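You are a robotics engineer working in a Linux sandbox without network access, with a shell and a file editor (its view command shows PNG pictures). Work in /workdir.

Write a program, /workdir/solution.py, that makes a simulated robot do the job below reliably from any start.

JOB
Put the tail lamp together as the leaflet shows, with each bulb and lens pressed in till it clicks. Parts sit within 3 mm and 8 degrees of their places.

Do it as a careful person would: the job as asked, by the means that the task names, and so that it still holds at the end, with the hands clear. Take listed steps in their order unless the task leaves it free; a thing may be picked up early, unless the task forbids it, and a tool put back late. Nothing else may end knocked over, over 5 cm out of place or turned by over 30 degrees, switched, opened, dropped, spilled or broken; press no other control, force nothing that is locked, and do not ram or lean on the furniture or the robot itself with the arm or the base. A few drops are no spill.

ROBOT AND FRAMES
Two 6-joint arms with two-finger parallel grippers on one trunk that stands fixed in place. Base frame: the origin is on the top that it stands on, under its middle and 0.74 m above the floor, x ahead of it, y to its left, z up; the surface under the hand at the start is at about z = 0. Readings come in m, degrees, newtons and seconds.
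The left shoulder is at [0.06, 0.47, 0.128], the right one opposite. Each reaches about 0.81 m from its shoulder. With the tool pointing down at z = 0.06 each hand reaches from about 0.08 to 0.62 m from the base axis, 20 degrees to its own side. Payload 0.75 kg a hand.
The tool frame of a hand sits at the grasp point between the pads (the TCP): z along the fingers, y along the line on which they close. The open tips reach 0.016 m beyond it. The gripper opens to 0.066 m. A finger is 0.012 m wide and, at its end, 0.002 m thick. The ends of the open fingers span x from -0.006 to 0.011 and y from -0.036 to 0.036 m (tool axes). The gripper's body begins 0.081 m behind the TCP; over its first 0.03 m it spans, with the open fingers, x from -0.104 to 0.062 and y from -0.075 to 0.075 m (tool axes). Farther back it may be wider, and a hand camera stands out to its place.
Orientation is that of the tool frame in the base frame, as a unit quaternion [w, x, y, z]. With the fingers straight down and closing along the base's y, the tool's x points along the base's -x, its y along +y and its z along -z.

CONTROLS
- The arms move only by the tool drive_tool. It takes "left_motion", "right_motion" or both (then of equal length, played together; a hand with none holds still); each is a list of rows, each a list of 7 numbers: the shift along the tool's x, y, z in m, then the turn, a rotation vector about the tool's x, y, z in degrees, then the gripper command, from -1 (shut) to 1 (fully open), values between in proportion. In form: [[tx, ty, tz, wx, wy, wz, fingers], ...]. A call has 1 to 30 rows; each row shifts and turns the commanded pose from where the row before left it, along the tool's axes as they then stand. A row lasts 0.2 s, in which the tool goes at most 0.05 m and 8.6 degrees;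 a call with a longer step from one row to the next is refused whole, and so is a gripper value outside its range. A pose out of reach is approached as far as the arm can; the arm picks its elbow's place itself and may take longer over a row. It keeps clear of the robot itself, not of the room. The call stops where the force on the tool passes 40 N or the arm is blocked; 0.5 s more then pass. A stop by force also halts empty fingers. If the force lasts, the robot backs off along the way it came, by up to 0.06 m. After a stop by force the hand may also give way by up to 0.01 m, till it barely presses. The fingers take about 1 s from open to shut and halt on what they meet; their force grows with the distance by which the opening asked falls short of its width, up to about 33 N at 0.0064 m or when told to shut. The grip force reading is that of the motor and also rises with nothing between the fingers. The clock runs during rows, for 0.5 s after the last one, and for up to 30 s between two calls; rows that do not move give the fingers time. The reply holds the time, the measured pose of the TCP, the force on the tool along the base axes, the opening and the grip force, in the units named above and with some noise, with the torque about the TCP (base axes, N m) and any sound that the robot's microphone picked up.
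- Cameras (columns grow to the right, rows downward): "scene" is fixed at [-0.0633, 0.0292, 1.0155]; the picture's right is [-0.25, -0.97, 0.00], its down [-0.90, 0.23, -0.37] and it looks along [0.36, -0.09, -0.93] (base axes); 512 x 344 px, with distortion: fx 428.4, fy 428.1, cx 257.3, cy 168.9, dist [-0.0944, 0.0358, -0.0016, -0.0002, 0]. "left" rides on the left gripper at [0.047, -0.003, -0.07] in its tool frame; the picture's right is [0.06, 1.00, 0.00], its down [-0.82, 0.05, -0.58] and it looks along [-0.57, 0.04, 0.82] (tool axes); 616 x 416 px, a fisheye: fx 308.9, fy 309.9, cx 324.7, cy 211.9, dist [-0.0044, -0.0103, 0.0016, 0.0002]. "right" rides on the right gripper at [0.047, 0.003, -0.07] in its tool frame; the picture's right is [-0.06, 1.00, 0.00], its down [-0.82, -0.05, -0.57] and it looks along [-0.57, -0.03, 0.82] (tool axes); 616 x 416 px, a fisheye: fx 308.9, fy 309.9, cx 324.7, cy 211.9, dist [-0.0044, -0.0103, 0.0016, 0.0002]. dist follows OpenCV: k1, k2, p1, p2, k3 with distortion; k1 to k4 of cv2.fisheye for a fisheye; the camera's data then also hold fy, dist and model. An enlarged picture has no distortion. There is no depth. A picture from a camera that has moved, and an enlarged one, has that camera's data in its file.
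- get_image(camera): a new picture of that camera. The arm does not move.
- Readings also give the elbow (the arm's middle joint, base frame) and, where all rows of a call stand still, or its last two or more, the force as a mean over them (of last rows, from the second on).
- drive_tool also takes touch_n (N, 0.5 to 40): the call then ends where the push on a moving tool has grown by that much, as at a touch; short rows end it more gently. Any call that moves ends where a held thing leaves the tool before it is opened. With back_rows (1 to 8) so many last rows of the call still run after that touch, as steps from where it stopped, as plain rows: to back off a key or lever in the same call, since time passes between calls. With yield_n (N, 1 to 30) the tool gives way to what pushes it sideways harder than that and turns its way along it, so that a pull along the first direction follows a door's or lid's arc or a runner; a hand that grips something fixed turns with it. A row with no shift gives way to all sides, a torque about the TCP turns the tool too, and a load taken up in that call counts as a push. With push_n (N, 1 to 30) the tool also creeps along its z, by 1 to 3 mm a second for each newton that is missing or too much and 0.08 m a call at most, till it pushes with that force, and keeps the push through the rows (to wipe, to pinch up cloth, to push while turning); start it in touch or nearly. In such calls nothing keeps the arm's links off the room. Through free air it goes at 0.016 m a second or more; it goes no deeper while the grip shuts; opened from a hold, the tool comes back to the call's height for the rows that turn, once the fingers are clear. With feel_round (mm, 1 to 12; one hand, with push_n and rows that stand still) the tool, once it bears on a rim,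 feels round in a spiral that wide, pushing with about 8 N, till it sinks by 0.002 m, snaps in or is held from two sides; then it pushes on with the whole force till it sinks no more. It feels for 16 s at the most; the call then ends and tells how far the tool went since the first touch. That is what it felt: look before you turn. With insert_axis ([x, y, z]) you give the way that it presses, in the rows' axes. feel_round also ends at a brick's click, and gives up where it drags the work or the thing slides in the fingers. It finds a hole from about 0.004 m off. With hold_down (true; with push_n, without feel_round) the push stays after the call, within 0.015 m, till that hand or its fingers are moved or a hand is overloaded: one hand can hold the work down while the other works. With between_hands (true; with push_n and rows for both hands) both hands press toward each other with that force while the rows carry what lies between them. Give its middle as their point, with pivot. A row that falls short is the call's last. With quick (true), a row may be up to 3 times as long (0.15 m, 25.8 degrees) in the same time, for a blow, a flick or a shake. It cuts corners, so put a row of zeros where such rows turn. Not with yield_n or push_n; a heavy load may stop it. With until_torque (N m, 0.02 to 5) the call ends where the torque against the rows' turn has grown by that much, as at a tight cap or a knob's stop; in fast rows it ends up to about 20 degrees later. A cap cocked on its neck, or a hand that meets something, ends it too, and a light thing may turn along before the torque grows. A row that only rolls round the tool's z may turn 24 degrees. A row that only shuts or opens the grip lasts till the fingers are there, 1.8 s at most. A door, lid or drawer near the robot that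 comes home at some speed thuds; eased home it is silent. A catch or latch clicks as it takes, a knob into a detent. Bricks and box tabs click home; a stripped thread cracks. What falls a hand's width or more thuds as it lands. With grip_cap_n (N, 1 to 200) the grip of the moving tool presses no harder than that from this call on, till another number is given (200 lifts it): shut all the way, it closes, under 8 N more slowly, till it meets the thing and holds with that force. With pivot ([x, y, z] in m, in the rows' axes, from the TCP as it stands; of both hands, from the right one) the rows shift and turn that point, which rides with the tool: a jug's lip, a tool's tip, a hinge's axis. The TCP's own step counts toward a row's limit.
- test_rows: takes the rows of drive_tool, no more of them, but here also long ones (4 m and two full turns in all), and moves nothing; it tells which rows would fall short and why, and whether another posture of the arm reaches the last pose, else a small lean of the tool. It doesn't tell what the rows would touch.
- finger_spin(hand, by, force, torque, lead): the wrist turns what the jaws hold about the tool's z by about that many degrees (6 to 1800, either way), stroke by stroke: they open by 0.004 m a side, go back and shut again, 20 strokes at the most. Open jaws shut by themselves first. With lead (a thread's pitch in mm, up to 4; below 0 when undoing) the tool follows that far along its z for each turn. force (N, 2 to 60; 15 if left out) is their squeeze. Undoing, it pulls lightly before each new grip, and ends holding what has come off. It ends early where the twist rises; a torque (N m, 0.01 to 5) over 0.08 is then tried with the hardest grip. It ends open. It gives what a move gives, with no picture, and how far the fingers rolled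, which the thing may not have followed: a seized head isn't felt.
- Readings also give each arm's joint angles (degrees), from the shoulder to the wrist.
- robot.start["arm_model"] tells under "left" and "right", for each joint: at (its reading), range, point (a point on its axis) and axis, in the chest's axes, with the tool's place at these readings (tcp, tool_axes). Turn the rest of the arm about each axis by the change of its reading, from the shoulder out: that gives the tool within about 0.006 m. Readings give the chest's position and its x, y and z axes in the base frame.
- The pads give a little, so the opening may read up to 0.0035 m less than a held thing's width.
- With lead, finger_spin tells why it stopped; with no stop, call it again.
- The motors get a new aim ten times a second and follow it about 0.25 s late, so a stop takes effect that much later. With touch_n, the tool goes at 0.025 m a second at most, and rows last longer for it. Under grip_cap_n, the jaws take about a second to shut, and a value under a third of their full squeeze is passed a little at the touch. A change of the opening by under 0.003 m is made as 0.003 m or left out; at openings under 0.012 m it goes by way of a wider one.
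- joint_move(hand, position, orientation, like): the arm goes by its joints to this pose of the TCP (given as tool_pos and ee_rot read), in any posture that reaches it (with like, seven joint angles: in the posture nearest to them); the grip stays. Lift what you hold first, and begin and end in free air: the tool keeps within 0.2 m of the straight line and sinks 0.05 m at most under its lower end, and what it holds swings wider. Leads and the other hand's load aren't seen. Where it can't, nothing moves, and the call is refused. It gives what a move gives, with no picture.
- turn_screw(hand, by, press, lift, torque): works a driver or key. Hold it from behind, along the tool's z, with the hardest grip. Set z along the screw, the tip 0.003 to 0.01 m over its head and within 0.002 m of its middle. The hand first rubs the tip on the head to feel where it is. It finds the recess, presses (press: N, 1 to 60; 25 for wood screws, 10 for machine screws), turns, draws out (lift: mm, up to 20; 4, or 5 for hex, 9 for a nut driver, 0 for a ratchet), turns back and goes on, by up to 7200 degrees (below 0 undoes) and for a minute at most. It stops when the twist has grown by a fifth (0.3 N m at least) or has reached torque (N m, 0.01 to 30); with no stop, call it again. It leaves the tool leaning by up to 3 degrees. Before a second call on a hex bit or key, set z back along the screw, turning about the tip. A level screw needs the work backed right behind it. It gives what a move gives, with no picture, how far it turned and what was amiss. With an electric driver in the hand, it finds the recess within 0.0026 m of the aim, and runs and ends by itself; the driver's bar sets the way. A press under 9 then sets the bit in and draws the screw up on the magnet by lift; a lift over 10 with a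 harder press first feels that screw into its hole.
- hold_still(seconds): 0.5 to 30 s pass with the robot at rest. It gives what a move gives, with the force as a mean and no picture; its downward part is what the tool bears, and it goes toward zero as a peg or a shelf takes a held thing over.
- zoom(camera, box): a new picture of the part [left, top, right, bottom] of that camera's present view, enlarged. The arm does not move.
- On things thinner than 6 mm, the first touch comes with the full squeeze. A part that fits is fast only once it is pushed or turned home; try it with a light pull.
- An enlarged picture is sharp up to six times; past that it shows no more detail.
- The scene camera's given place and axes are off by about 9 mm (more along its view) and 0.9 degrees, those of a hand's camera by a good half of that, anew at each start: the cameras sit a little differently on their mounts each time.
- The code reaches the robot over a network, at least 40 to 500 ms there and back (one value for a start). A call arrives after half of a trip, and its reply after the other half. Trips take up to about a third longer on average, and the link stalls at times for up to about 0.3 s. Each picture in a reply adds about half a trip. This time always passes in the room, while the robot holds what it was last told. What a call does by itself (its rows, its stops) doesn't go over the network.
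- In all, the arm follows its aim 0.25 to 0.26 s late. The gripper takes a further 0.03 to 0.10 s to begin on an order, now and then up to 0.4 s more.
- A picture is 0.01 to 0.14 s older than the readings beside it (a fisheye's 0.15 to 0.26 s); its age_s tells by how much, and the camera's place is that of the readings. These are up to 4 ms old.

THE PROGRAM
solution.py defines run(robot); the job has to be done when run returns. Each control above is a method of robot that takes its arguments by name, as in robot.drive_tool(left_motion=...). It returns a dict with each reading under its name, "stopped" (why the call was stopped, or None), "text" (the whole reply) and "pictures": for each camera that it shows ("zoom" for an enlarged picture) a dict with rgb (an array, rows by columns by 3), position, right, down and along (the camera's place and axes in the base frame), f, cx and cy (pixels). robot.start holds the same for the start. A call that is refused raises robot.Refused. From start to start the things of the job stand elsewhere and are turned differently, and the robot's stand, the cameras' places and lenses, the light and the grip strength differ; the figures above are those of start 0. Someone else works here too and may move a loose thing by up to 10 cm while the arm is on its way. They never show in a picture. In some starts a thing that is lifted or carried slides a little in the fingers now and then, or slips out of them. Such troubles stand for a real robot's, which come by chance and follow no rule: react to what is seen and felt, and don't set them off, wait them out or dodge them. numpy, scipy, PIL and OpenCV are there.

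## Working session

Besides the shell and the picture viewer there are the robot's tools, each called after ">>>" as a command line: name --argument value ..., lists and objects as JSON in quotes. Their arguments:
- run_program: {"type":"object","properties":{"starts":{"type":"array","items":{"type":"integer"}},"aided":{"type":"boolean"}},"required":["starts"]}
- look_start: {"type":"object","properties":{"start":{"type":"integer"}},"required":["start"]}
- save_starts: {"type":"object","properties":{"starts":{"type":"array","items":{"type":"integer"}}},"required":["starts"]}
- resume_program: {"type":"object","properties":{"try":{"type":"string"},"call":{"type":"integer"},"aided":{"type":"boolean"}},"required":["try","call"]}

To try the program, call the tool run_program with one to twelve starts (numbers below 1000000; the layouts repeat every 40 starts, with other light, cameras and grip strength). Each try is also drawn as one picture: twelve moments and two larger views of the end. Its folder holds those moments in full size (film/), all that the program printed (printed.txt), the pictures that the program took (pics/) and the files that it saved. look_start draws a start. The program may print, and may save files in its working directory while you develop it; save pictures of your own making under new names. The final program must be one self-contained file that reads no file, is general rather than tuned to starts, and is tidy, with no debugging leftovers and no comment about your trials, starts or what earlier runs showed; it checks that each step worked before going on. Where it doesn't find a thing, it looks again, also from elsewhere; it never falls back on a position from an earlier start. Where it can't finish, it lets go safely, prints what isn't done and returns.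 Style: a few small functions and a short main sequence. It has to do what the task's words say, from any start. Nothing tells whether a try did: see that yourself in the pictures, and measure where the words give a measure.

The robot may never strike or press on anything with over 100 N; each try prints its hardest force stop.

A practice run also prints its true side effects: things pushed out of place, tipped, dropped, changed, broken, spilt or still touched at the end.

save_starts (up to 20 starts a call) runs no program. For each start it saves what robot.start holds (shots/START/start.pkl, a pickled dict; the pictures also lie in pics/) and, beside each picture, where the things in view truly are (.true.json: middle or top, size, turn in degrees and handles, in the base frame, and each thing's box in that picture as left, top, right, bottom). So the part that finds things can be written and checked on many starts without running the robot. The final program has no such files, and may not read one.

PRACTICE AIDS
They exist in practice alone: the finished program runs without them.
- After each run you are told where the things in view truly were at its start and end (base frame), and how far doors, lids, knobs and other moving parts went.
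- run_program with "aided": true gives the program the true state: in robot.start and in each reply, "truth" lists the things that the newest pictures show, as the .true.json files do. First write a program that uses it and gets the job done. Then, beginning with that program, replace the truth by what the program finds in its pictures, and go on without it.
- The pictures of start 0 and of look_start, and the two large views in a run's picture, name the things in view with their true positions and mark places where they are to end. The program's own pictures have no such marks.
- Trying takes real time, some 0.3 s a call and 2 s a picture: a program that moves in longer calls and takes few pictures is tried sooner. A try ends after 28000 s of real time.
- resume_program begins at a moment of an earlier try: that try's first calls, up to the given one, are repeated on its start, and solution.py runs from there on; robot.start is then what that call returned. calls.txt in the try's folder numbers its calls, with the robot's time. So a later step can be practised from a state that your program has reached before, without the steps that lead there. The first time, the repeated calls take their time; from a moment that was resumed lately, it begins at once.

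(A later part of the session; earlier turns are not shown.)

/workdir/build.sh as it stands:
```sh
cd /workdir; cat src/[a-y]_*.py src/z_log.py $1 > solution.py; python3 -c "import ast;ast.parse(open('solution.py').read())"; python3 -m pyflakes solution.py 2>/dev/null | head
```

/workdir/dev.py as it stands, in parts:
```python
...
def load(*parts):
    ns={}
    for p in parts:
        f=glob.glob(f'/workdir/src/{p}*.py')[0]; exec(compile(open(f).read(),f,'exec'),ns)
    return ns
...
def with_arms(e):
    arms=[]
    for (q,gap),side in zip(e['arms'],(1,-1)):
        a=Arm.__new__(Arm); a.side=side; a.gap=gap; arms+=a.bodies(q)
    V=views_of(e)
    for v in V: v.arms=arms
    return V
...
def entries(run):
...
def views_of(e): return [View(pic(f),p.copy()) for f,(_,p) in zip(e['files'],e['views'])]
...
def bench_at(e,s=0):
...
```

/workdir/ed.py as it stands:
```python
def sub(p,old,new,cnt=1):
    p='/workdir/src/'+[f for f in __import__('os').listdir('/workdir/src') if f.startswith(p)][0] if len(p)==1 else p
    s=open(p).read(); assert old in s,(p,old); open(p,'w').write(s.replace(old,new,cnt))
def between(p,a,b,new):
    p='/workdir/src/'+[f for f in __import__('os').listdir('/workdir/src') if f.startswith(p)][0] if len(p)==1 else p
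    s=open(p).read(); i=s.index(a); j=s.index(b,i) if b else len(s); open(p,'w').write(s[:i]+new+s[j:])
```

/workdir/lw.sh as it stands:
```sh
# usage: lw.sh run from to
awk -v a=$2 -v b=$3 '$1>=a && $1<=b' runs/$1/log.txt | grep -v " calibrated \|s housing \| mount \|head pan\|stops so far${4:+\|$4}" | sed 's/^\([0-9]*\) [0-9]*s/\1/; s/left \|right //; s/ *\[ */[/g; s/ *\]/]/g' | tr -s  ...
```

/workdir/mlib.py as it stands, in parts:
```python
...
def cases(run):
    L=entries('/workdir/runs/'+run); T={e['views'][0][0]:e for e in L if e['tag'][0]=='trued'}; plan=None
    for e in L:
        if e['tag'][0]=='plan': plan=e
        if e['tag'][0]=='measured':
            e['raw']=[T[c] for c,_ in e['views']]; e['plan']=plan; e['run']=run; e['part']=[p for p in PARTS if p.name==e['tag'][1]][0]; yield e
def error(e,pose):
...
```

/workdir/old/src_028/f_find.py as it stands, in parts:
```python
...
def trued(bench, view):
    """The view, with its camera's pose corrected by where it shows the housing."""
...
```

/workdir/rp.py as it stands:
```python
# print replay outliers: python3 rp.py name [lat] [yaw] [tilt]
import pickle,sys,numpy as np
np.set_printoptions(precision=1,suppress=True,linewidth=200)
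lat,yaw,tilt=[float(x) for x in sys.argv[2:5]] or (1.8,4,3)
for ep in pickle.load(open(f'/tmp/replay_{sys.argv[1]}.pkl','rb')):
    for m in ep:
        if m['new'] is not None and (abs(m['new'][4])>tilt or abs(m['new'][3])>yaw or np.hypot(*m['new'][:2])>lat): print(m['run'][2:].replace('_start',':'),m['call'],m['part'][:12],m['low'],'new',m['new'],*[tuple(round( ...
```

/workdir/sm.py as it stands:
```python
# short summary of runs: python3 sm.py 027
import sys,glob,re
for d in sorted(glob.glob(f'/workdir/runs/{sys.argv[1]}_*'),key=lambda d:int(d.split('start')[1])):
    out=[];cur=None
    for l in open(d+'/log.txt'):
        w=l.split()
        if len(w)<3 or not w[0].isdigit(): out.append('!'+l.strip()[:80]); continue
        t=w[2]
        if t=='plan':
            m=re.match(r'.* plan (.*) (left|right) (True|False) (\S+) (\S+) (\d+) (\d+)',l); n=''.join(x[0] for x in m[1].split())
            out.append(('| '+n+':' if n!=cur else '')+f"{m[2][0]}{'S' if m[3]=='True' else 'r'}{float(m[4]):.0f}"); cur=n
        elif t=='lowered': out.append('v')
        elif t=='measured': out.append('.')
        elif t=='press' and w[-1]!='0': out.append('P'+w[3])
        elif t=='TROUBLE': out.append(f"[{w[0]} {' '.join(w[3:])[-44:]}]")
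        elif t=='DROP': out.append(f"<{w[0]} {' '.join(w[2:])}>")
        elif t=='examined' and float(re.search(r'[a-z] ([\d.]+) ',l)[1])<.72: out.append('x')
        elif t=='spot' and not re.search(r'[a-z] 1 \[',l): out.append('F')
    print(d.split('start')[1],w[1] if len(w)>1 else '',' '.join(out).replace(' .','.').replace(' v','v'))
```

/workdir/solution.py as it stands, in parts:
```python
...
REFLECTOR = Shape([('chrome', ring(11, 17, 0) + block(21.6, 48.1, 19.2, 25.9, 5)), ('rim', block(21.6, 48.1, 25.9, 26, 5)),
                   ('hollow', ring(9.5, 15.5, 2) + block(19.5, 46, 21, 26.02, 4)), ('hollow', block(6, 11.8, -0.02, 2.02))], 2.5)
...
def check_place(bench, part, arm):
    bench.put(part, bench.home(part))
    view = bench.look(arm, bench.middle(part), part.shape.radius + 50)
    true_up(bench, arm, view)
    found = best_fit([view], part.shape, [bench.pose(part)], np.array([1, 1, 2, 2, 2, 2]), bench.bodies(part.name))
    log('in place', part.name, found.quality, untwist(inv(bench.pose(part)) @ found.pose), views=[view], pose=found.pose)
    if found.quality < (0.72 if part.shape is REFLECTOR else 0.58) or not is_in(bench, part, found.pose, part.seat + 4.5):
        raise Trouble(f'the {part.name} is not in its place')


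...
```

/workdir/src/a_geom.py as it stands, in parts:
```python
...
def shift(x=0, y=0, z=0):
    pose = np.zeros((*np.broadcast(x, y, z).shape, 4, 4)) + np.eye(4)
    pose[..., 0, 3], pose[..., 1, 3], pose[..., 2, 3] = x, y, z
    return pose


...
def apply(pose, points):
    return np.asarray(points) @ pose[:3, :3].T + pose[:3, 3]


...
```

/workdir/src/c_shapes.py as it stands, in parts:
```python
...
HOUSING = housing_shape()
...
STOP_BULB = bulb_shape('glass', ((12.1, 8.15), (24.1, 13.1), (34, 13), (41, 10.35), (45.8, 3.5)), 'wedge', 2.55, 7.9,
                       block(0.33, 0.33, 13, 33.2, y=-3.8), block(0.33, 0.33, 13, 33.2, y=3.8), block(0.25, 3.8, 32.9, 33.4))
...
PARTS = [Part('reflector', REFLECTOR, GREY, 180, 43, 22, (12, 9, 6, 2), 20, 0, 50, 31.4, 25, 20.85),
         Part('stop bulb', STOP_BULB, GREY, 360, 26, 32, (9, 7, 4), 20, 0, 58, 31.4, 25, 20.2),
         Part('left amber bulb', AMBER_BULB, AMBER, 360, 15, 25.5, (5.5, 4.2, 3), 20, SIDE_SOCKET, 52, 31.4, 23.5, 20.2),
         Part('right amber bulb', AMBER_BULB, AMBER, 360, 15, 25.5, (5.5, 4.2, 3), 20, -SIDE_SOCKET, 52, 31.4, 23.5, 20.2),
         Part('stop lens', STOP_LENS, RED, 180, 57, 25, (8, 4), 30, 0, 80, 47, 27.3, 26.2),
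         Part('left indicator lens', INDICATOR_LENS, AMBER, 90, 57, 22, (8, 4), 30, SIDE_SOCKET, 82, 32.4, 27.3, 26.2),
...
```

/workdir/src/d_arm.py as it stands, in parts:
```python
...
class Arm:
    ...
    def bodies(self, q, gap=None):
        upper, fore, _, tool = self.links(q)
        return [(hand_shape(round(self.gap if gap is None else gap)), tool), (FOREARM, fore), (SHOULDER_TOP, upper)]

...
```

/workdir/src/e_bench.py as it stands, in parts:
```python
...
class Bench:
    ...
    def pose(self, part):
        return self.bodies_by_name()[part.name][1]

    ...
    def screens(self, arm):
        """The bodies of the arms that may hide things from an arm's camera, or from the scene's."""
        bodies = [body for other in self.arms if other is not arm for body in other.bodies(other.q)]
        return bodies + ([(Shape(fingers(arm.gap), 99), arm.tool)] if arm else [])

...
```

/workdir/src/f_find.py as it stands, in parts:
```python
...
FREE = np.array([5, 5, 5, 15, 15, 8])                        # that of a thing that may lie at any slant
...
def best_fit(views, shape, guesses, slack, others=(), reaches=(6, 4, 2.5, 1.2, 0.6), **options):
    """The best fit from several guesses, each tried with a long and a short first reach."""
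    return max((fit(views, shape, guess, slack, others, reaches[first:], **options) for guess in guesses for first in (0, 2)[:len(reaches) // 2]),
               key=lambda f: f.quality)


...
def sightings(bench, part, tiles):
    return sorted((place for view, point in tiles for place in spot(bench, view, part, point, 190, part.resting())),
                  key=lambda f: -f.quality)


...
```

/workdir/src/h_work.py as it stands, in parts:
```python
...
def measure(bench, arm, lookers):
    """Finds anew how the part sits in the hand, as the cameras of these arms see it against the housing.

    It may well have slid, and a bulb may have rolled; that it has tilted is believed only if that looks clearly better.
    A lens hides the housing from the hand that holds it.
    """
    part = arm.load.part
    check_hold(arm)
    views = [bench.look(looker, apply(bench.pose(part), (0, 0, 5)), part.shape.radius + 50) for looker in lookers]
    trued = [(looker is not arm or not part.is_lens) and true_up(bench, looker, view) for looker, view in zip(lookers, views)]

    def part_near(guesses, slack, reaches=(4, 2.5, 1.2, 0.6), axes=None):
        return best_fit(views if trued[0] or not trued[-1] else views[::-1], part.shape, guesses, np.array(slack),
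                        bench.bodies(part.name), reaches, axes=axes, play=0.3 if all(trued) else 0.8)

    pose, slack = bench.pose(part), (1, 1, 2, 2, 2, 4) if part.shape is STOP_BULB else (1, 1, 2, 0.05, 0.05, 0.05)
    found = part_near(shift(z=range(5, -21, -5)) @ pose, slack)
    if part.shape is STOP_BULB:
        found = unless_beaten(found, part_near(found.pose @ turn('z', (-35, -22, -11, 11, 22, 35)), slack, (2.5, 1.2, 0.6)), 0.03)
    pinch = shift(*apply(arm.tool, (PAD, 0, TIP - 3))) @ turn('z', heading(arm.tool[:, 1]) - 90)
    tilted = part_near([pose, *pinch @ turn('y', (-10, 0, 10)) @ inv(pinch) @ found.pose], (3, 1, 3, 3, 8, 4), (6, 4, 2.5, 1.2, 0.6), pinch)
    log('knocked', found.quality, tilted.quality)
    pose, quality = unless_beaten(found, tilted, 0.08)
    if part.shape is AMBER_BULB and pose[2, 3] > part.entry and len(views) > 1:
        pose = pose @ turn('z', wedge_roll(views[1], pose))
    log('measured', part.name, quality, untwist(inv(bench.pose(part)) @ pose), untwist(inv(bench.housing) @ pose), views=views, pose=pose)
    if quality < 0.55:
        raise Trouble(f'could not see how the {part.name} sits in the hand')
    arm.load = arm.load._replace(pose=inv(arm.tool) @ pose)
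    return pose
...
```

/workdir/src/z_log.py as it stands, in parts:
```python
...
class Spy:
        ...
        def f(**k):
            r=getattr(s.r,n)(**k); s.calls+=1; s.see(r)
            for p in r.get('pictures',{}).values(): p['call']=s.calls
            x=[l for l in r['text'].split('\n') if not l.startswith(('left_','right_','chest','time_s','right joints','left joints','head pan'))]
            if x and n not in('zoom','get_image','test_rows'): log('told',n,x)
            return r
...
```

View /workdir/v/a.png

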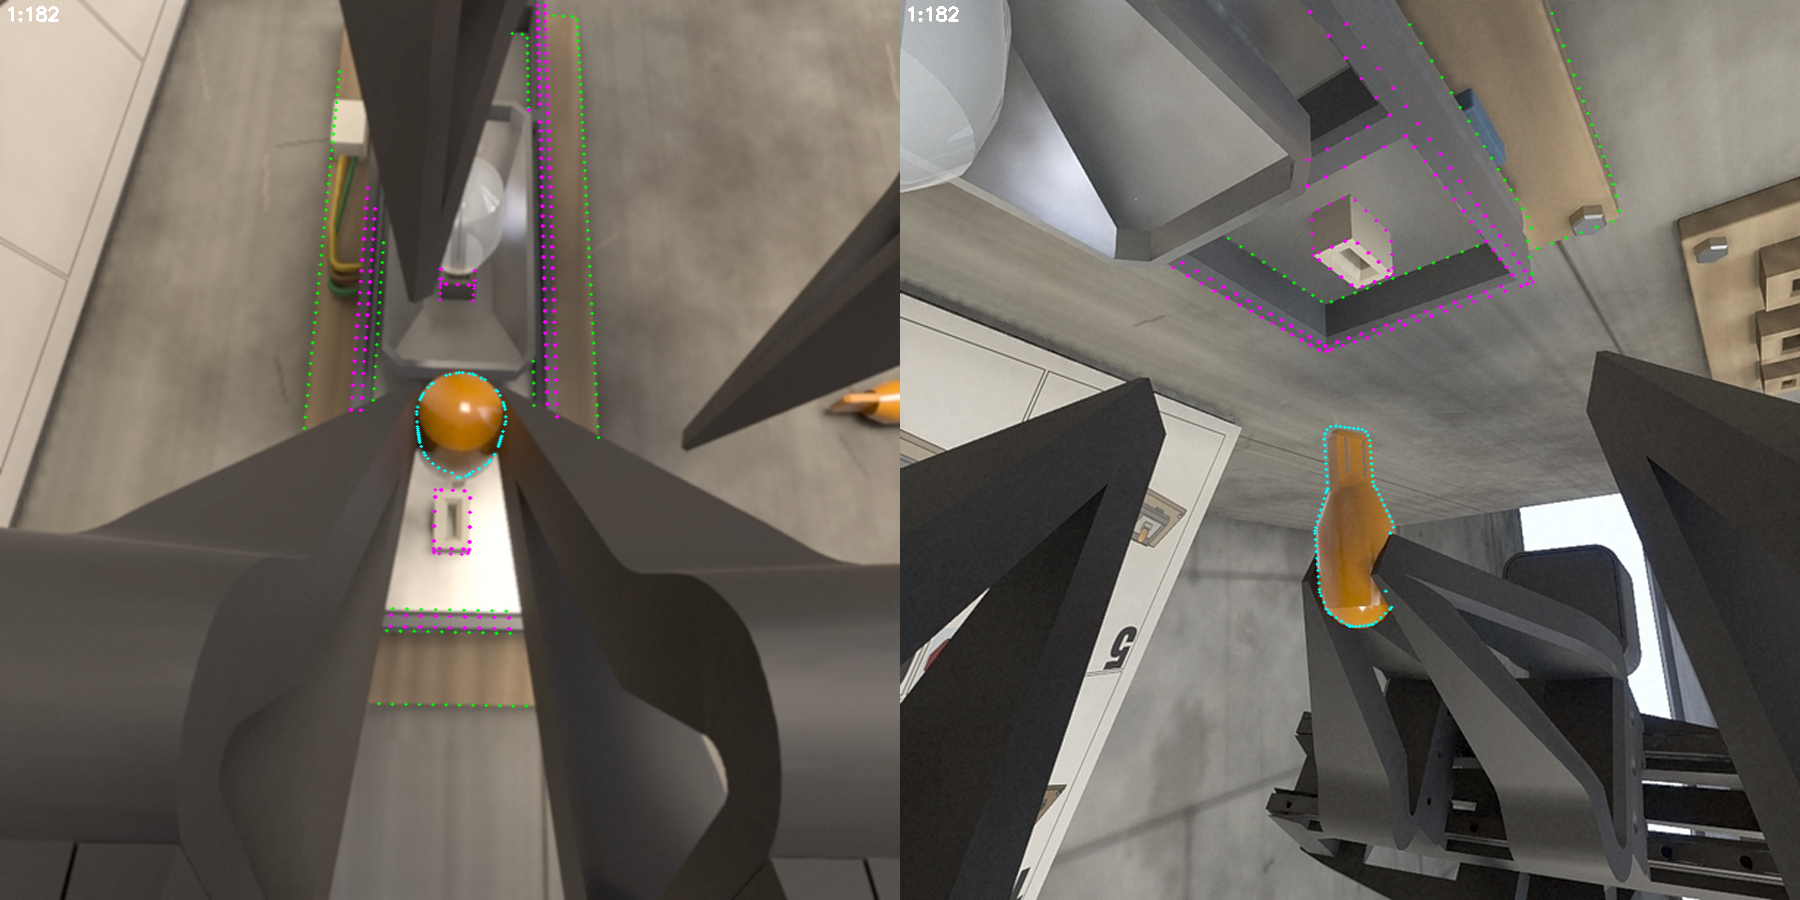

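```bash
cd /workdir; cat > t85.py <<'E'
from mlib import *
for run in sorted(glob.glob('runs/03[3-9]*')):
    L=entries(run[5:])
    for k,e in zip(L,L[1:]):
        if k['tag'][0]=='knocked' and e['tag'][0]=='measured' and k['tag'][2]-k['tag'][1]>0.06:
            e['part']=[p for p in PARTS if p.name==e['tag'][1]][0]; er=error(e,e['pose']) if e['true'] else None
            print(run[7:].replace('_start',':'),e['line'].split()[0],e['tag'][1][:12],'%.2f %.2f'%k['tag'][1:3],e['tag'][3][3:].round(),'h',round(e['tag'][4][2]),er if er is None else er.round(1))
E
python3 t85.py
```

```text
4:10 417 left indicat 0.81 0.88 [ 0. -0. -0.] h 37 [ 0.2  0.1  0.4 -0.1 -0.8]
4:10 423 left indicat 0.77 0.86 [2. 0. 1.] h 36 [-0.4 -0.  -0.3  1.3  0.9]
4:21 315 right amber  0.76 0.89 [-1.  2.  2.] h 22 [-1.  -0.3  0.9  3.8  0.5]
4:21 390 left indicat 0.77 0.84 [ 0. -0.  0.] h 104 [ 0.4 -0.7  0.6 -0.1  0.4]
4:33 111 reflector 0.75 0.89 [3. 1. 0.] h 30 [-0.4  0.   0.5  0.  -0.4]
4:34 330 left amber b 0.74 0.85 [-4.  3. -0.] h 73 [-0.9 -1.1  0.6 -0.1  5.4]
4:34 358 left amber b 0.78 0.87 [ 6.  3. -4.] h 31 [-1.4 -1.6  0.2 -9.2 -9.1]
4:34 548 right amber  0.56 0.84 [ 2.  1. -1.] h 74 [-1.5 -1.5  0.7 -0.1  1.4]
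4:34 646 left indicat 0.76 0.85 [-0.  0. -0.] h 37 [ 0.7  2.5 -1.9 -0.4  0.3]
4:38 318 stop lens 0.68 0.74 [ 0. -0. -0.] h 80 [-1.4 -0.3  1.4  0.2  0.4]
4:38 336 stop lens 0.61 0.70 [ 0. -0. -0.] h 48 [ 0.1 -4.3 -0.5 -0.2  0.6]
5:0 364 right amber  0.83 0.90 [-0. -0. -0.] h 21 [0.3 0.3 0.  1.  0.8]
5:1 109 reflector 0.79 0.92 [ 2.  0. -0.] h 21 [ 0.3 -0.1  0.4  0.   0. ]
5:1 182 left amber b 0.77 0.84 [-0. -0. 15.] h 71 [ 0.1 -0.3 -0.4  0.4 -0.4]
5:1 369 left indicat 0.83 0.90 [ 0. -0.  0.] h 26 [-0.5  0.6 -1.3  0.5  0.2]
5:2 137 reflector 0.85 0.92 [-0.  0.  0.] h 68 [ 0.3 -0.2  0.1  0.4  0.8]
5:2 141 reflector 0.85 0.92 [-0.  0.  0.] h 51 [ 0.2  0.1 -0.1 -0.2 -0.8]
5:2 147 reflector 0.84 0.91 [-0. -0.  0.] h 33 [ 0.2  0.7 -0.2 -0.2 -0.7]
5:2 150 reflector 0.84 0.91 [-0. -0.  0.] h 22 [-0.1  0.5  0.1  0.  -0.9]
5:2 479 left indicat 0.73 0.81 [ 0.  0. -0.] h 36 [ 0.8  0.1  1.6  0.1 -1. ]
5:26 218 left amber b 0.77 0.87 [  2.   3. -22.] h 74 [0.1 0.  1.  1.3 3.2]
5:26 437 left indicat 0.80 0.87 [-0.  0.  0.] h 103 [-0.5  1.5 -0.2 -0.   0.5]
5:3 453 right amber  0.59 0.75 [ 1.  1. -2.] h 76 [-0.   0.5  1.1 -1.   0.8]
5:34 170 stop bulb 0.57 0.65 [ 2. -2.  0.] h 14 [-7.9  6.3 -8.1  1.6  2.4]
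5:34 289 stop bulb 0.82 0.88 [-1.  1.  1.] h 37 [ 0.1  0.  -0.3  0.1 -2.6]
5:34 356 left amber b 0.81 0.88 [0. 0. 2.] h 51 [ 0.6  1.2  0.9  2.6 -0.3]
5:34 363 left amber b 0.81 0.87 [ 0.  0. -0.] h 22 [-0.1  0.   0.6  2.3 -0.2]
5:35 538 right indica 0.80 0.90 [-1.  0. -0.] h 100 [-1.2  0.4  0.8 -0.1  1.1]
5:35 550 right indica 0.79 0.86 [ 0. -0.  0.] h 28 [-1.8  2.1  0.2  0.3 -0.7]
5:38 98 reflector 0.83 0.93 [ 1. -0. -0.] h 66 [ 0.5  0.5  0.2 -0.3 -0.4]
5:38 311 stop lens 0.76 0.85 [ 3. -1. -0.] h 82 [-0.5 -0.1  0.4 -0.2 -0.4]
5:4 123 reflector 0.67 0.91 [-5. -1.  0.] h 29 [ 0.4  1.4 -0.2 -0.1 -0.5]
5:5 202 stop bulb 0.63 0.72 [ 6.  1. -1.] h 36 [ 1.1 -1.   1.1 -0.7  1. ]
5:5 205 stop bulb 0.63 0.84 [-2. -1.  0.] h 36 [ 0.2  0.  -0.2  0.4  0. ]
5:6 247 right amber  0.75 0.89 [ 2. -3.  1.] h 35 [-0.2  0.3  0.   2.2  0.7]
5:9 196 stop bulb 0.73 0.82 [ 0. -0.  1.] h 22 [ 0.5  0.5 -1.1  0.3 -1.2]
```

```bash
cd /workdir; python3 - <<'E'
from ed import *
between('h',"    def part_near","    found = part_near",'''    pose, slack = bench.pose(part), (1, 1, 2, 2, 2, 4) if part.shape is STOP_BULB else (1, 1, 2, 0.05, 0.05, 0.05)

    def part_near(guesses, slack, reaches=(4, 2.5, 1.2, 0.6), axes=None):
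        return best_fit(views if trued[0] or not trued[-1] else views[::-1], part.shape, guesses, np.array(slack),
                        bench.bodies(part.name), reaches, axes=axes, play=0.3 if all(trued) and pose[2, 3] < 62 else 0.9)

''')
sub('h',"for looker, view in zip(lookers, views)]\n\n    pose, slack","for looker, view in zip(lookers, views)]\n    pose, slack")
E
sed -n '/^def measure/,/^def line_up/p' src/h_work.py; time N=2 python3 replay.py f '035_*,034_start34' "amber"; python3 rp.py f 1.5 4 2; python3 -c "
import pickle
R=pickle.load(open('/tmp/replay_f.pkl','rb'))
print(sorted([round(x[2]-x[1],2) for ep in R for x in ep[0]['logs'] if x[0]=='knocked']))"
```

```text
def measure(bench, arm, lookers):
    """Finds anew how the part sits in the hand, as the cameras of these arms see it against the housing.

    It may well have slid, and a bulb may have rolled; that it has tilted is believed only if that looks clearly better.
    A lens hides the housing from the hand that holds it.
    """
    part = arm.load.part
    check_hold(arm)
    views = [bench.look(looker, apply(bench.pose(part), (0, 0, 5)), part.shape.radius + 50) for looker in lookers]
    trued = [(looker is not arm or not part.is_lens) and true_up(bench, looker, view) for looker, view in zip(lookers, views)]
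    pose, slack = bench.pose(part), (1, 1, 2, 2, 2, 4) if part.shape is STOP_BULB else (1, 1, 2, 0.05, 0.05, 0.05)

    def part_near(guesses, slack, reaches=(4, 2.5, 1.2, 0.6), axes=None):
        return best_fit(views if trued[0] or not trued[-1] else views[::-1], part.shape, guesses, np.array(slack),
                        bench.bodies(part.name), reaches, axes=axes, play=0.3 if all(trued) and pose[2, 3] < 62 else 0.9)

    found = part_near(shift(z=range(5, -21, -5)) @ pose, slack)
    if part.shape is STOP_BULB:
        found = unless_beaten(found, part_near(found.pose @ turn('z', (-35, -22, -11, 11, 22, 35)), slack, (2.5, 1.2, 0.6)), 0.03)
    pinch = shift(*apply(arm.tool, (PAD, 0, TIP - 3))) @ turn('z', heading(arm.tool[:, 1]) - 90)
    tilted = part_near([pose, *pinch @ turn('y', (-10, 0, 10)) @ inv(pinch) @ found.pose], (3, 1, 3, 3, 8, 4), (6, 4, 2.5, 1.2, 0.6), pinch)
    log('knocked', found.quality, tilted.quality)
    pose, quality = unless_beaten(found, tilted, 0.08)
    if part.shape is AMBER_BULB and pose[2, 3] > part.entry and len(views) > 1:
        pose = pose @ turn('z', wedge_roll(views[1], pose))
    log('measured', part.name, quality, untwist(inv(bench.pose(part)) @ pose), untwist(inv(bench.housing) @ pose), views=views, pose=pose)
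    if quality < 0.55:
        raise Trouble(f'could not see how the {part.name} sits in the hand')
    arm.load = arm.load._replace(pose=inv(arm.tool) @ pose)
    return pose


def line_up(bench, arm, goal, height, lookers, tolerance):
amber bulb low0 old n 55 lat  0.6  1.1  2.1 | z  0.5  0.9  1.7 | yaw  0.8  2.1  4.0 | tilt  0.5  1.0  5.8 
amber bulb low0 new n 55 lat  0.6  1.1  1.9 | z  0.4  0.9  1.7 | yaw  0.7  2.2  4.1 | tilt  0.5  0.9  1.3 | t 2.8
5:0 344 right amber  0 new [ 0.3  0.4 -0.8  4.1  0.9] 0.87 0.9 (0.88, 0.9)
5:34 353 left amber b 0 new [-1.1 -1.5 -1.2  0.9  0.5] 0.87 0.89 (0.87, 0.92)
[-0.01, -0.01, 0.0, -0.0, 0.0, 0.0, 0.0, -0.0, 0.01, 0.01, 0.01, 0.01, 0.01, 0.01, 0.02, 0.02, 0.02, 0.02, 0.02, 0.03, 0.04, 0.04, 0.04, 0.05, 0.05, 0.06, 0.06, 0.08]
real	1m25.960s
user	2m25.361s
sys	0m10.510s
```

```bash
cd /workdir; python3 sm.py 035 | cut -c1-330; grep -l "scanned" t*.py
```

```text
0 1451s | r:lS2......v. | sb:lS22.......v...v. P12 | lab:lr37 lS19...v. P16 | rab:lr39 lS18....v. P16 | sl:rS1....v. P24 | lil:rS6....v. P20 | ril:rS0...v. P24
1 974s | r:lS2...v. | sb:lS19...v. P20 | lab:lS16....v. P16 | rab:lr31 rS23...v. P16 | sl:rS2...v. P24 | lil:lS5....v. P20 | ril:rS0...v. P24
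2 1185s | r:lS3 [89 reflector the reflector is not where it was] lr22 lS3...v. | sb:lS19...v. P20 | lab:lr28 lS23...v. P16 | rab:lr29 rS26......v. P16 | sl:rS1...v. P28 | lil:lS3......v. P24 | ril:rS0...v. P24
3 1586s | r:lS2...v. | sb:lS30...v. [183 the stop bulb sits too far askew in the hand] lS28........v. [259 the stop bulb sits too far askew in the hand] lS29......v. P20 | lab:lS20 [352 bulb the left amber bulb is not where it was] lS31...v. P16 | rab:lr28 rS25......v. P12 | sl:rr11 rS1...v. P24 | lil:rS1....v. P24 | ril:rS2....
4 1179s | r:lS3.....v...v. | sb:lr29 rS19...v. P20 | lab:lr30 lS19.....v. P16 | rab:rS27...v. P20 | sl:rS0...v. P24 | lil:rS8...v. P24 | ril:rS1......v. P24
5 1137s | r:lS2...v. | sb:lr29 lS19...v.....v...v. P16 | lab:lS18...v. P16 | rab:lr28 rS18...v. P20 | sl:rS1...v. P24 | lil:rS8.....v. P20 | ril:rS1...v. P20
6 1088s | r:lS5...v. | sb:lS19....v. P20 | lab:lS18...v. P20 | rab:lS20......v. P16 | sl:lS12......v. P24 | lil:rS5...v. P24 | ril:rS0....v. P24
9 1420s x x x | r:lS2 [114 reflector the reflector is not where it was] lS9.....v. | sb:rS20....v. P16 | lab:lr34 rS18....v..v..v. P16 | rab:lS35...v. P16 | sl:rS0.....v. P24 | lil:rr13 rS1...v. P24 | ril:rS0...v. P24
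26 1376s | r:lS2.....v. | sb:lr45 rS18...v. P20 | lab:lS27. [218 ft amber bulb sits too far askew in the hand] lS21...v..v. P16 | rab:rr30 rS34....v. P16 | sl:rS1...v. P24 | lil:rS8 [416  the left indicator lens is not where it was] rS10...v. P20 | ril:rS0....v. P20
34 1764s x x | r:lS2...v. | sb:lS19...v.....v.....v. [224 stop bulb the stop bulb is not in its place] F x F x F lS2....v. P20 | lab:lr45 lS19...v. P20 | rab:lr360 lr33 lS19.....v. P16 | sl:rS0.....v. P24 | lil:rS1......v. P24 | ril:rS2...v. P24
35 1322s | r:lS2...v. | sb:lS22 [131 stop bulb the stop bulb is not where it was] lS31...v..v..v. [184 stop bulb the stop bulb did not go in] lr22 rS17......v. P16 | lab:lr46 lS18...v. P12 | rab:lr54 lS18...v. P12 | sl:rS0...v. P24 | lil:rS5...v. P20 | ril:rS4...v. P24
38 997s | r:lS2...v. | sb:lS21...v. P16 | lab:lr47 lS19...v. P16 | rab:lS21....v. P16 | sl:rS0....v. P24 | lil:rS5.....v. P24 | ril:rS0...v. P24
t30.py
t40.py
```

```bash
cd /workdir; grep -n "lowered\|plan\|TROUBLE" runs/035_start9/log.txt | cut -c1-150; grep -n "plan\|TROUBLE" runs/035_start34/log.txt | cut -c1-150
```

```text
50:110 291s plan reflector left True 2.4 43 0 0 [268.3 -20.5  25. ]
52:114 305s TROUBLE reflector the reflector is not where it was
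56:121 317s plan reflector left True 8.76 43 15 15 [268.3 -20.5  25. ]
79:157 425s lowered [-2.5, 2.1, -1.6] [-0.   0.3 -1.1]
88:171 457s plan stop bulb right True 19.91 26 25 65 [268.3 -20.5  25. ]
107:194 529s lowered [-0.2, 0.3, -0.3] [-0.5  0.9 -1. ]
121:216 581s plan left amber bulb left False 34.31 15 0 0 [390.  123.8   8.1]
126:242 651s plan left amber bulb right True 17.79 15 40 50 [267.6  67.6  23.5]
145:273 748s lowered [-0.7, -2.0, 5.0] [-0.1  0.5  4.3]
154:283 779s lowered [2.6, 1.9, 5.7] [-0.   0.8  5.1]
163:293 810s lowered [-0.2, 2.6, 1.1] [-0.1 -0.1 -1.6]
177:317 863s plan right amber bulb left True 34.91 15 47 45 [ 268.9 -108.5   23.5]
192:337 932s lowered [-4.7, 2.2, -2.3] [-0.   0.7 -1.6]
206:359 982s plan stop lens right True 0.0 57 0 0 [268.3 -20.5  27.3]
224:394 1086s lowered [-4.2, -10.0, -1.2] [ 0.5 -0.1  1.4]
239:417 1140s plan left indicator lens right False 12.53 55 30 30 [ 145.  -105.     0.5]
244:442 1198s plan left indicator lens right True 1.37 57 15 15 [267.6  67.6  27.3]
256:466 1269s lowered [-0.9, -2.8, 1.4] [-0.8 -0.9  0.1]
271:489 1321s plan right indicator lens right True 0.0 57 0 0 [ 268.9 -108.5   27.3]
283:511 1377s lowered [-4.2, -7.5, -1.3] [-0.6 -0.9  0.3]
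50:110 277s plan reflector left True 2.45 43 0 0 [270.5 -20.6  25. ]
74:145 394s plan stop bulb left True 19.36 26 30 60 [270.5 -20.6  25. ]
138:224 647s TROUBLE stop bulb the stop bulb is not in its place
148:257 734s plan stop bulb left True 1.87 26 4 5 [270.5 -20.6  25. ]
182:312 883s plan left amber bulb left False 44.9 15 25 25 [273.9 159.8   8. ]
187:339 950s plan left amber bulb left True 18.51 15 45 45 [272.6  67.4  23.5]
217:384 1071s plan right amber bulb left False 359.88 15 3 15 [126.3 -72.    8.1]
222:413 1144s plan right amber bulb left False 32.96 15 19 20 [176.1  16.6   8.1]
227:440 1210s plan right amber bulb left True 18.85 15 50 40 [ 268.5 -108.6   23.5]
264:492 1347s plan stop lens right True 0.0 57 0 0 [270.5 -20.6  27.3]
297:549 1491s plan left indicator lens right True 1.25 57 10 10 [272.6  67.4  27.3]
333:616 1659s plan right indicator lens right True 2.44 57 20 20 [ 268.5 -108.6   27.3]
```

```bash
cd /workdir; W=200 sh lw.sh 035_start9 255 296 | grep "measured\|lowered" | cut -c1-200;  W=200 sh lw.sh 035_start34 375 415 | grep -v told | cut -c1-200; cat t40.py
```

```text
257 measured amber bulb 0.84[0.3 -0.4 0.2 0. -0. -1.5][-1.5 92.2 72.8 0.5 -0.8 178.2] TRUE[264. 72. 91.] -91.0 0[0.072, 0.11]
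260 measured amber bulb 0.86[-0. 0.3 -0.1 -0. 0. 0.][-0.2 87.4 53.9 0. -0.2 -180.] TRUE[265. 67. 72.] -89.0 0[0.053, 0.092]
266 measured amber bulb 0.87[0.1 -0. -0.1 0. -0. -1.5][-0.7 89. 36. -0. -0.3 178.7] TRUE[264. 69. 55.] -89.0 0[0.036, 0.074]
272 measured amber bulb 0.87[0. 0. 0.1 0. 0. -1.5][0.5 87.6 35.4 -0.5 0.1 178.3] TRUE[266. 67. 54.] -88.0 0[0.035, 0.073]
273 lowered[-0.7, -2.0, 5.0][-0.1 0.5 4.3]
275 measured amber bulb 0.85[0.2 0.2 0. 0. -0. 0.][-0.3 88.4 28. 1. 0.2 -179.3] TRUE[265. 68. 47.] -86.0 2[0.027, 0.066]
282 measured amber bulb 0.86[-0. -0.3 -0. 0. -0. 0.][-0.2 88.3 36.5 -0.2 0. -176.7] TRUE[265. 68. 55.] -84.0 1[0.036, 0.074]
283 lowered[2.6, 1.9, 5.7][-0. 0.8 5.1]
285 measured amber bulb 0.85[0.1 0. -0. 0. 0. 0.][-0.2 89.2 28.6 -0.1 0.8 -176.5] TRUE[265. 69. 47.] -84.0 3[0.028, 0.066]
292 measured amber bulb 0.87[-0.3 0.7 0.2 0. -0. 0.][0.1 87.8 36.1 -0.4 0.1 177.] TRUE[265. 68. 55.] -91.0 3[0.035, 0.074]
293 lowered[-0.2, 2.6, 1.1][-0.1 -0.1 -1.6]
295 measured amber bulb 0.81[-0.1 -0.2 -0.2 0. -0. 0.][-0.1 88. 22. -0.7 1. 177.5] TRUE[265. 68. 41.] -90.0 2[0.021, 0.06]
375 press 16[-0.7, 2.6, 16.3][-0.1 -1.5 0.7] 0
376 press 20[0.8, -1.2, 20.4][0. -1.4 1.3] 1
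381 spot amber bulb 1[(0.73, 6), (0.47, 89)]
384 examined amber bulb 0.77 0[326.7 43.6 6.3][1. -0.1 0.2] TRUE[321. 44. 13.] -24.0 121[-0.004, 0.031]
384 plan amber bulb left False 359.88 15 3 15[126.3 -72. 8.1]
387 pregrasp amber bulb 0.85 0.72[-0.8 0.8 -0.5 2. 0. 1.8]
392 gripped amber bulb 13.7 19.8[-0.7 -0.9 1.2 0.2 -0.1 -0.1]
410 spot amber bulb 1[(0.84, 11), (0.73, 7)]
413 examined amber bulb 0.92 0[135.9 -73. 7.8][0.4 0.9 0.] TRUE[131. -75. 8.] -81.0 90[-0.002, 0.018]
413 plan amber bulb left False 32.96 15 19 20[176.1 16.6 8.1]
import os; os.environ['PARTS']='a b c d e f g h'
from dev import *
e=[e for e in entries(sys.argv[1]) if e['tag'][0]=='scanned'][0]
ims=[]
for v in with_arms(e):
    im=None
    for S,T in things_of(e): im=draw(v,S,T,v.arms,im)
    ims.append(cv2.resize(im,(420,420)))
cv2.imwrite('v/a.png',np.vstack([np.hstack(ims[5:2:-1]),np.hstack(ims[2::-1])]))
b=bench_at(e,3); del b.things['right indicator lens']
tiles=list(zip(with_arms(e),np.array(list(product((100, 400), (-340, 0, 340), [0])))))
t=time.time()
for f in sightings(b,PARTS[6],tiles)[:5]: print(f.quality,f.pose[:3,3])
print(time.time()-t)
```

```bash
cd /workdir; cat > t86.py <<'E'
from mlib import *
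from multiprocessing import Pool
RUNS=[r[5:] for g in sys.argv[1].split(',') for r in sorted(glob.glob('runs/'+g))]
def one(run):
    L=entries(run); e=[e for e in L if e['tag'][0]=='scanned'][0]; s=[e for e in L if e['tag'][0]=='surveyed'][0]; b=bench_at(e,3); out=[]
    tiles=list(zip(with_arms(e),np.array(list(product((100, 400), (-340, 0, 340), [0])))))
    for part in PARTS[:2]:
        b=bench_at(e,3)
        for p in PARTS:
            if p.shape.radius<=part.shape.radius: b.things.pop(p.name)
        F=sightings(b,part,tiles); true=apply(s['things'][part.name],part.shape.middle)
        d=[norm(apply(f.pose,part.shape.middle)-true) for f in F]; k=[i for i,x in enumerate(d) if x<25]; w=[i for i,x in enumerate(d) if x>=25]
        out.append((part.name,k[0] if k else None,round(float(F[k[0]].quality),2) if k else None,round(float(F[w[0]].quality),2),round(norm(apply(e['things'][part.name],part.shape.middle)-true))))
    return run,out
with Pool(2) as p:
    for r in p.map(one,RUNS,1): print(*r)
E
time python3 t86.py '035_*,034_*'
```

```text
035_start0 [('reflector', 0, 0.83, 0.75, 4), ('stop bulb', 0, 0.8, 0.42, 5)]
035_start1 [('reflector', 0, 0.86, 0.75, 2), ('stop bulb', 0, 0.86, 0.43, 2)]
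035_start2 [('reflector', 0, 0.92, 0.74, 8), ('stop bulb', 0, 0.85, 0.46, 6)]
035_start26 [('reflector', 0, 0.8, 0.74, 10), ('stop bulb', 0, 0.82, 0.49, 2)]
035_start3 [('reflector', 0, 0.79, 0.73, 9), ('stop bulb', 0, 0.86, 0.47, 3)]
035_start34 [('reflector', 0, 0.79, 0.75, 1), ('stop bulb', 0, 0.82, 0.43, 4)]
035_start35 [('reflector', 0, 0.81, 0.75, 2), ('stop bulb', 0, 0.64, 0.45, 5)]
035_start38 [('reflector', 0, 0.85, 0.74, 5), ('stop bulb', 0, 0.78, 0.65, 4)]
035_start4 [('reflector', 0, 0.87, 0.77, 3), ('stop bulb', 0, 0.76, 0.48, 1)]
035_start5 [('reflector', 0, 0.86, 0.76, 8), ('stop bulb', 0, 0.63, 0.44, 10)]
035_start6 [('reflector', 0, 0.86, 0.72, 2), ('stop bulb', 0, 0.92, 0.45, 4)]
035_start9 [('reflector', 0, 0.82, 0.75, 5), ('stop bulb', 0, 0.8, 0.4, 2)]
034_start10 [('reflector', 0, 0.77, 0.72, 4), ('stop bulb', 0, 0.72, 0.44, 2)]
034_start14 [('reflector', 0, 0.91, 0.74, 1), ('stop bulb', 0, 0.74, 0.44, 1)]
034_start21 [('reflector', 0, 0.93, 0.72, 4), ('stop bulb', 0, 0.86, 0.65, 2)]
034_start26 [('reflector', 0, 0.8, 0.7, 12), ('stop bulb', 0, 0.83, 0.47, 3)]
034_start32 [('reflector', 0, 0.86, 0.75, 5), ('stop bulb', 0, 0.73, 0.44, 0)]
034_start33 [('reflector', 0, 0.82, 0.75, 5), ('stop bulb', 0, 0.77, 0.65, 3)]
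034_start34 [('reflector', 0, 0.81, 0.75, 2), ('stop bulb', 0, 0.79, 0.42, 5)]
034_start35 [('reflector', 0, 0.8, 0.76, 4), ('stop bulb', 0, 0.62, 0.46, 6)]
034_start36 [('reflector', 0, 0.86, 0.76, 1), ('stop bulb', 0, 0.76, 0.49, 1)]
034_start37 [('reflector', 0, 0.89, 0.73, 2), ('stop bulb', 0, 0.8, 0.47, 0)]
034_start38 [('reflector', 0, 0.84, 0.75, 3), ('stop bulb', 0, 0.71, 0.67, 3)]
034_start39 [('reflector', 0, 0.9, 0.73, 10), ('stop bulb', 0, 0.89, 0.46, 7)]
real	2m44.764s
user	5m18.196s
sys	0m5.894s
```

```bash
cd /workdir; cat > t87.py <<'E'
# false 'in place' on an empty housing
from mlib import *
from multiprocessing import Pool
E=[e for g in sys.argv[1].split(',') for run in sorted(glob.glob('runs/'+g)) for e in entries(run[5:]) if e['tag'][0]=='housing' and not e.update(run=run[7:])]
def one(n):
    e=E[n]; b=bench_at(e,3); v=views_of(e)[0]; v.arms=b.screens(b.arms[e['tag'][1]=='right']); H=e['pose']; out=[]
    for part in PARTS[:3]+PARTS[4:6]:
        f=best_fit([v],part.shape,[H@shift(0,part.y,part.seat)],np.array([1,1,2,2,2,2]),[(HOUSING,H)]); g=best_fit([v],part.shape,[H@shift(0,part.y,part.seat)],FREE,[(HOUSING,H)])
        out+=[f.quality,g.quality]
    return out
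with Pool(2) as p: R=np.array(p.map(one,range(len(E)),1))
print(np.percentile(R,(50,90,100),0))
E
time python3 t87.py '035_start[0-6]'
```

```text
[[0.51 0.59 0.35 0.38 0.32 0.38 0.35 0.47 0.43 0.48]
 [0.64 0.76 0.46 0.47 0.43 0.48 0.51 0.61 0.61 0.67]
 [0.78 0.8  0.51 0.56 0.57 0.63 0.58 0.76 0.77 0.79]]
real	1m3.533s
user	2m1.565s
sys	0m1.124s
```

```bash
cd /workdir; python3 - <<'E'
from ed import *
sub('h','(0.72 if part.shape is REFLECTOR else 0.58)','(0.77 if part.shape is REFLECTOR else 0.55)')
E
sh build.sh; rm -rf old/src_036; cp -r src old/src_036; python3 -c "
import ast,builtins
src=open('solution.py').read(); t=ast.parse(src)
names={n.id for n in ast.walk(t) if isinstance(n,ast.Name) and isinstance(n.ctx,ast.Load)}
defs={n.id for n in ast.walk(t) if isinstance(n,ast.Name) and not isinstance(n.ctx,ast.Load)}|{n.name for n in ast.walk(t) if isinstance(n,(ast.FunctionDef,ast.ClassDef))}|{n.arg for n in ast.walk(t) if isinstance(n,ast.arg)}|{(a.asname or a.name) for n in ast.walk(t) if isinstance(n,(ast.Import,ast.ImportFrom)) for a in n.names}|{n.name for n in ast.walk(t) if isinstance(n,ast.ExceptHandler)}
print(names-defs-set(dir(builtins)))"; grep -n "find_fixture(" src/*.py | cut -c1-170
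```

```text
set()
src/f_find.py:28:def find_fixture(view, shape, guess, span, yaws, slack, cell):
src/f_find.py:68:            found = find_fixture(view, HOUSING, bench.housing, 60, range(-9, 10, 3), LOOSE, 2.5)
src/f_find.py:224:    seen = levelled(find_fixture(view, HOUSING, shift(280), 150, range(-21, 22, 3), LEVEL, 2).pose)
src/f_find.py:226:    leaflet = levelled(find_fixture(view, LEAFLET, seen @ shift(240), 200, range(-24, 25, 3), LEVEL, 4).pose)
src/f_find.py:234:        found = find_fixture(view, shape, guess, span, range(-9, 10, 3), LEVEL, 3)
```

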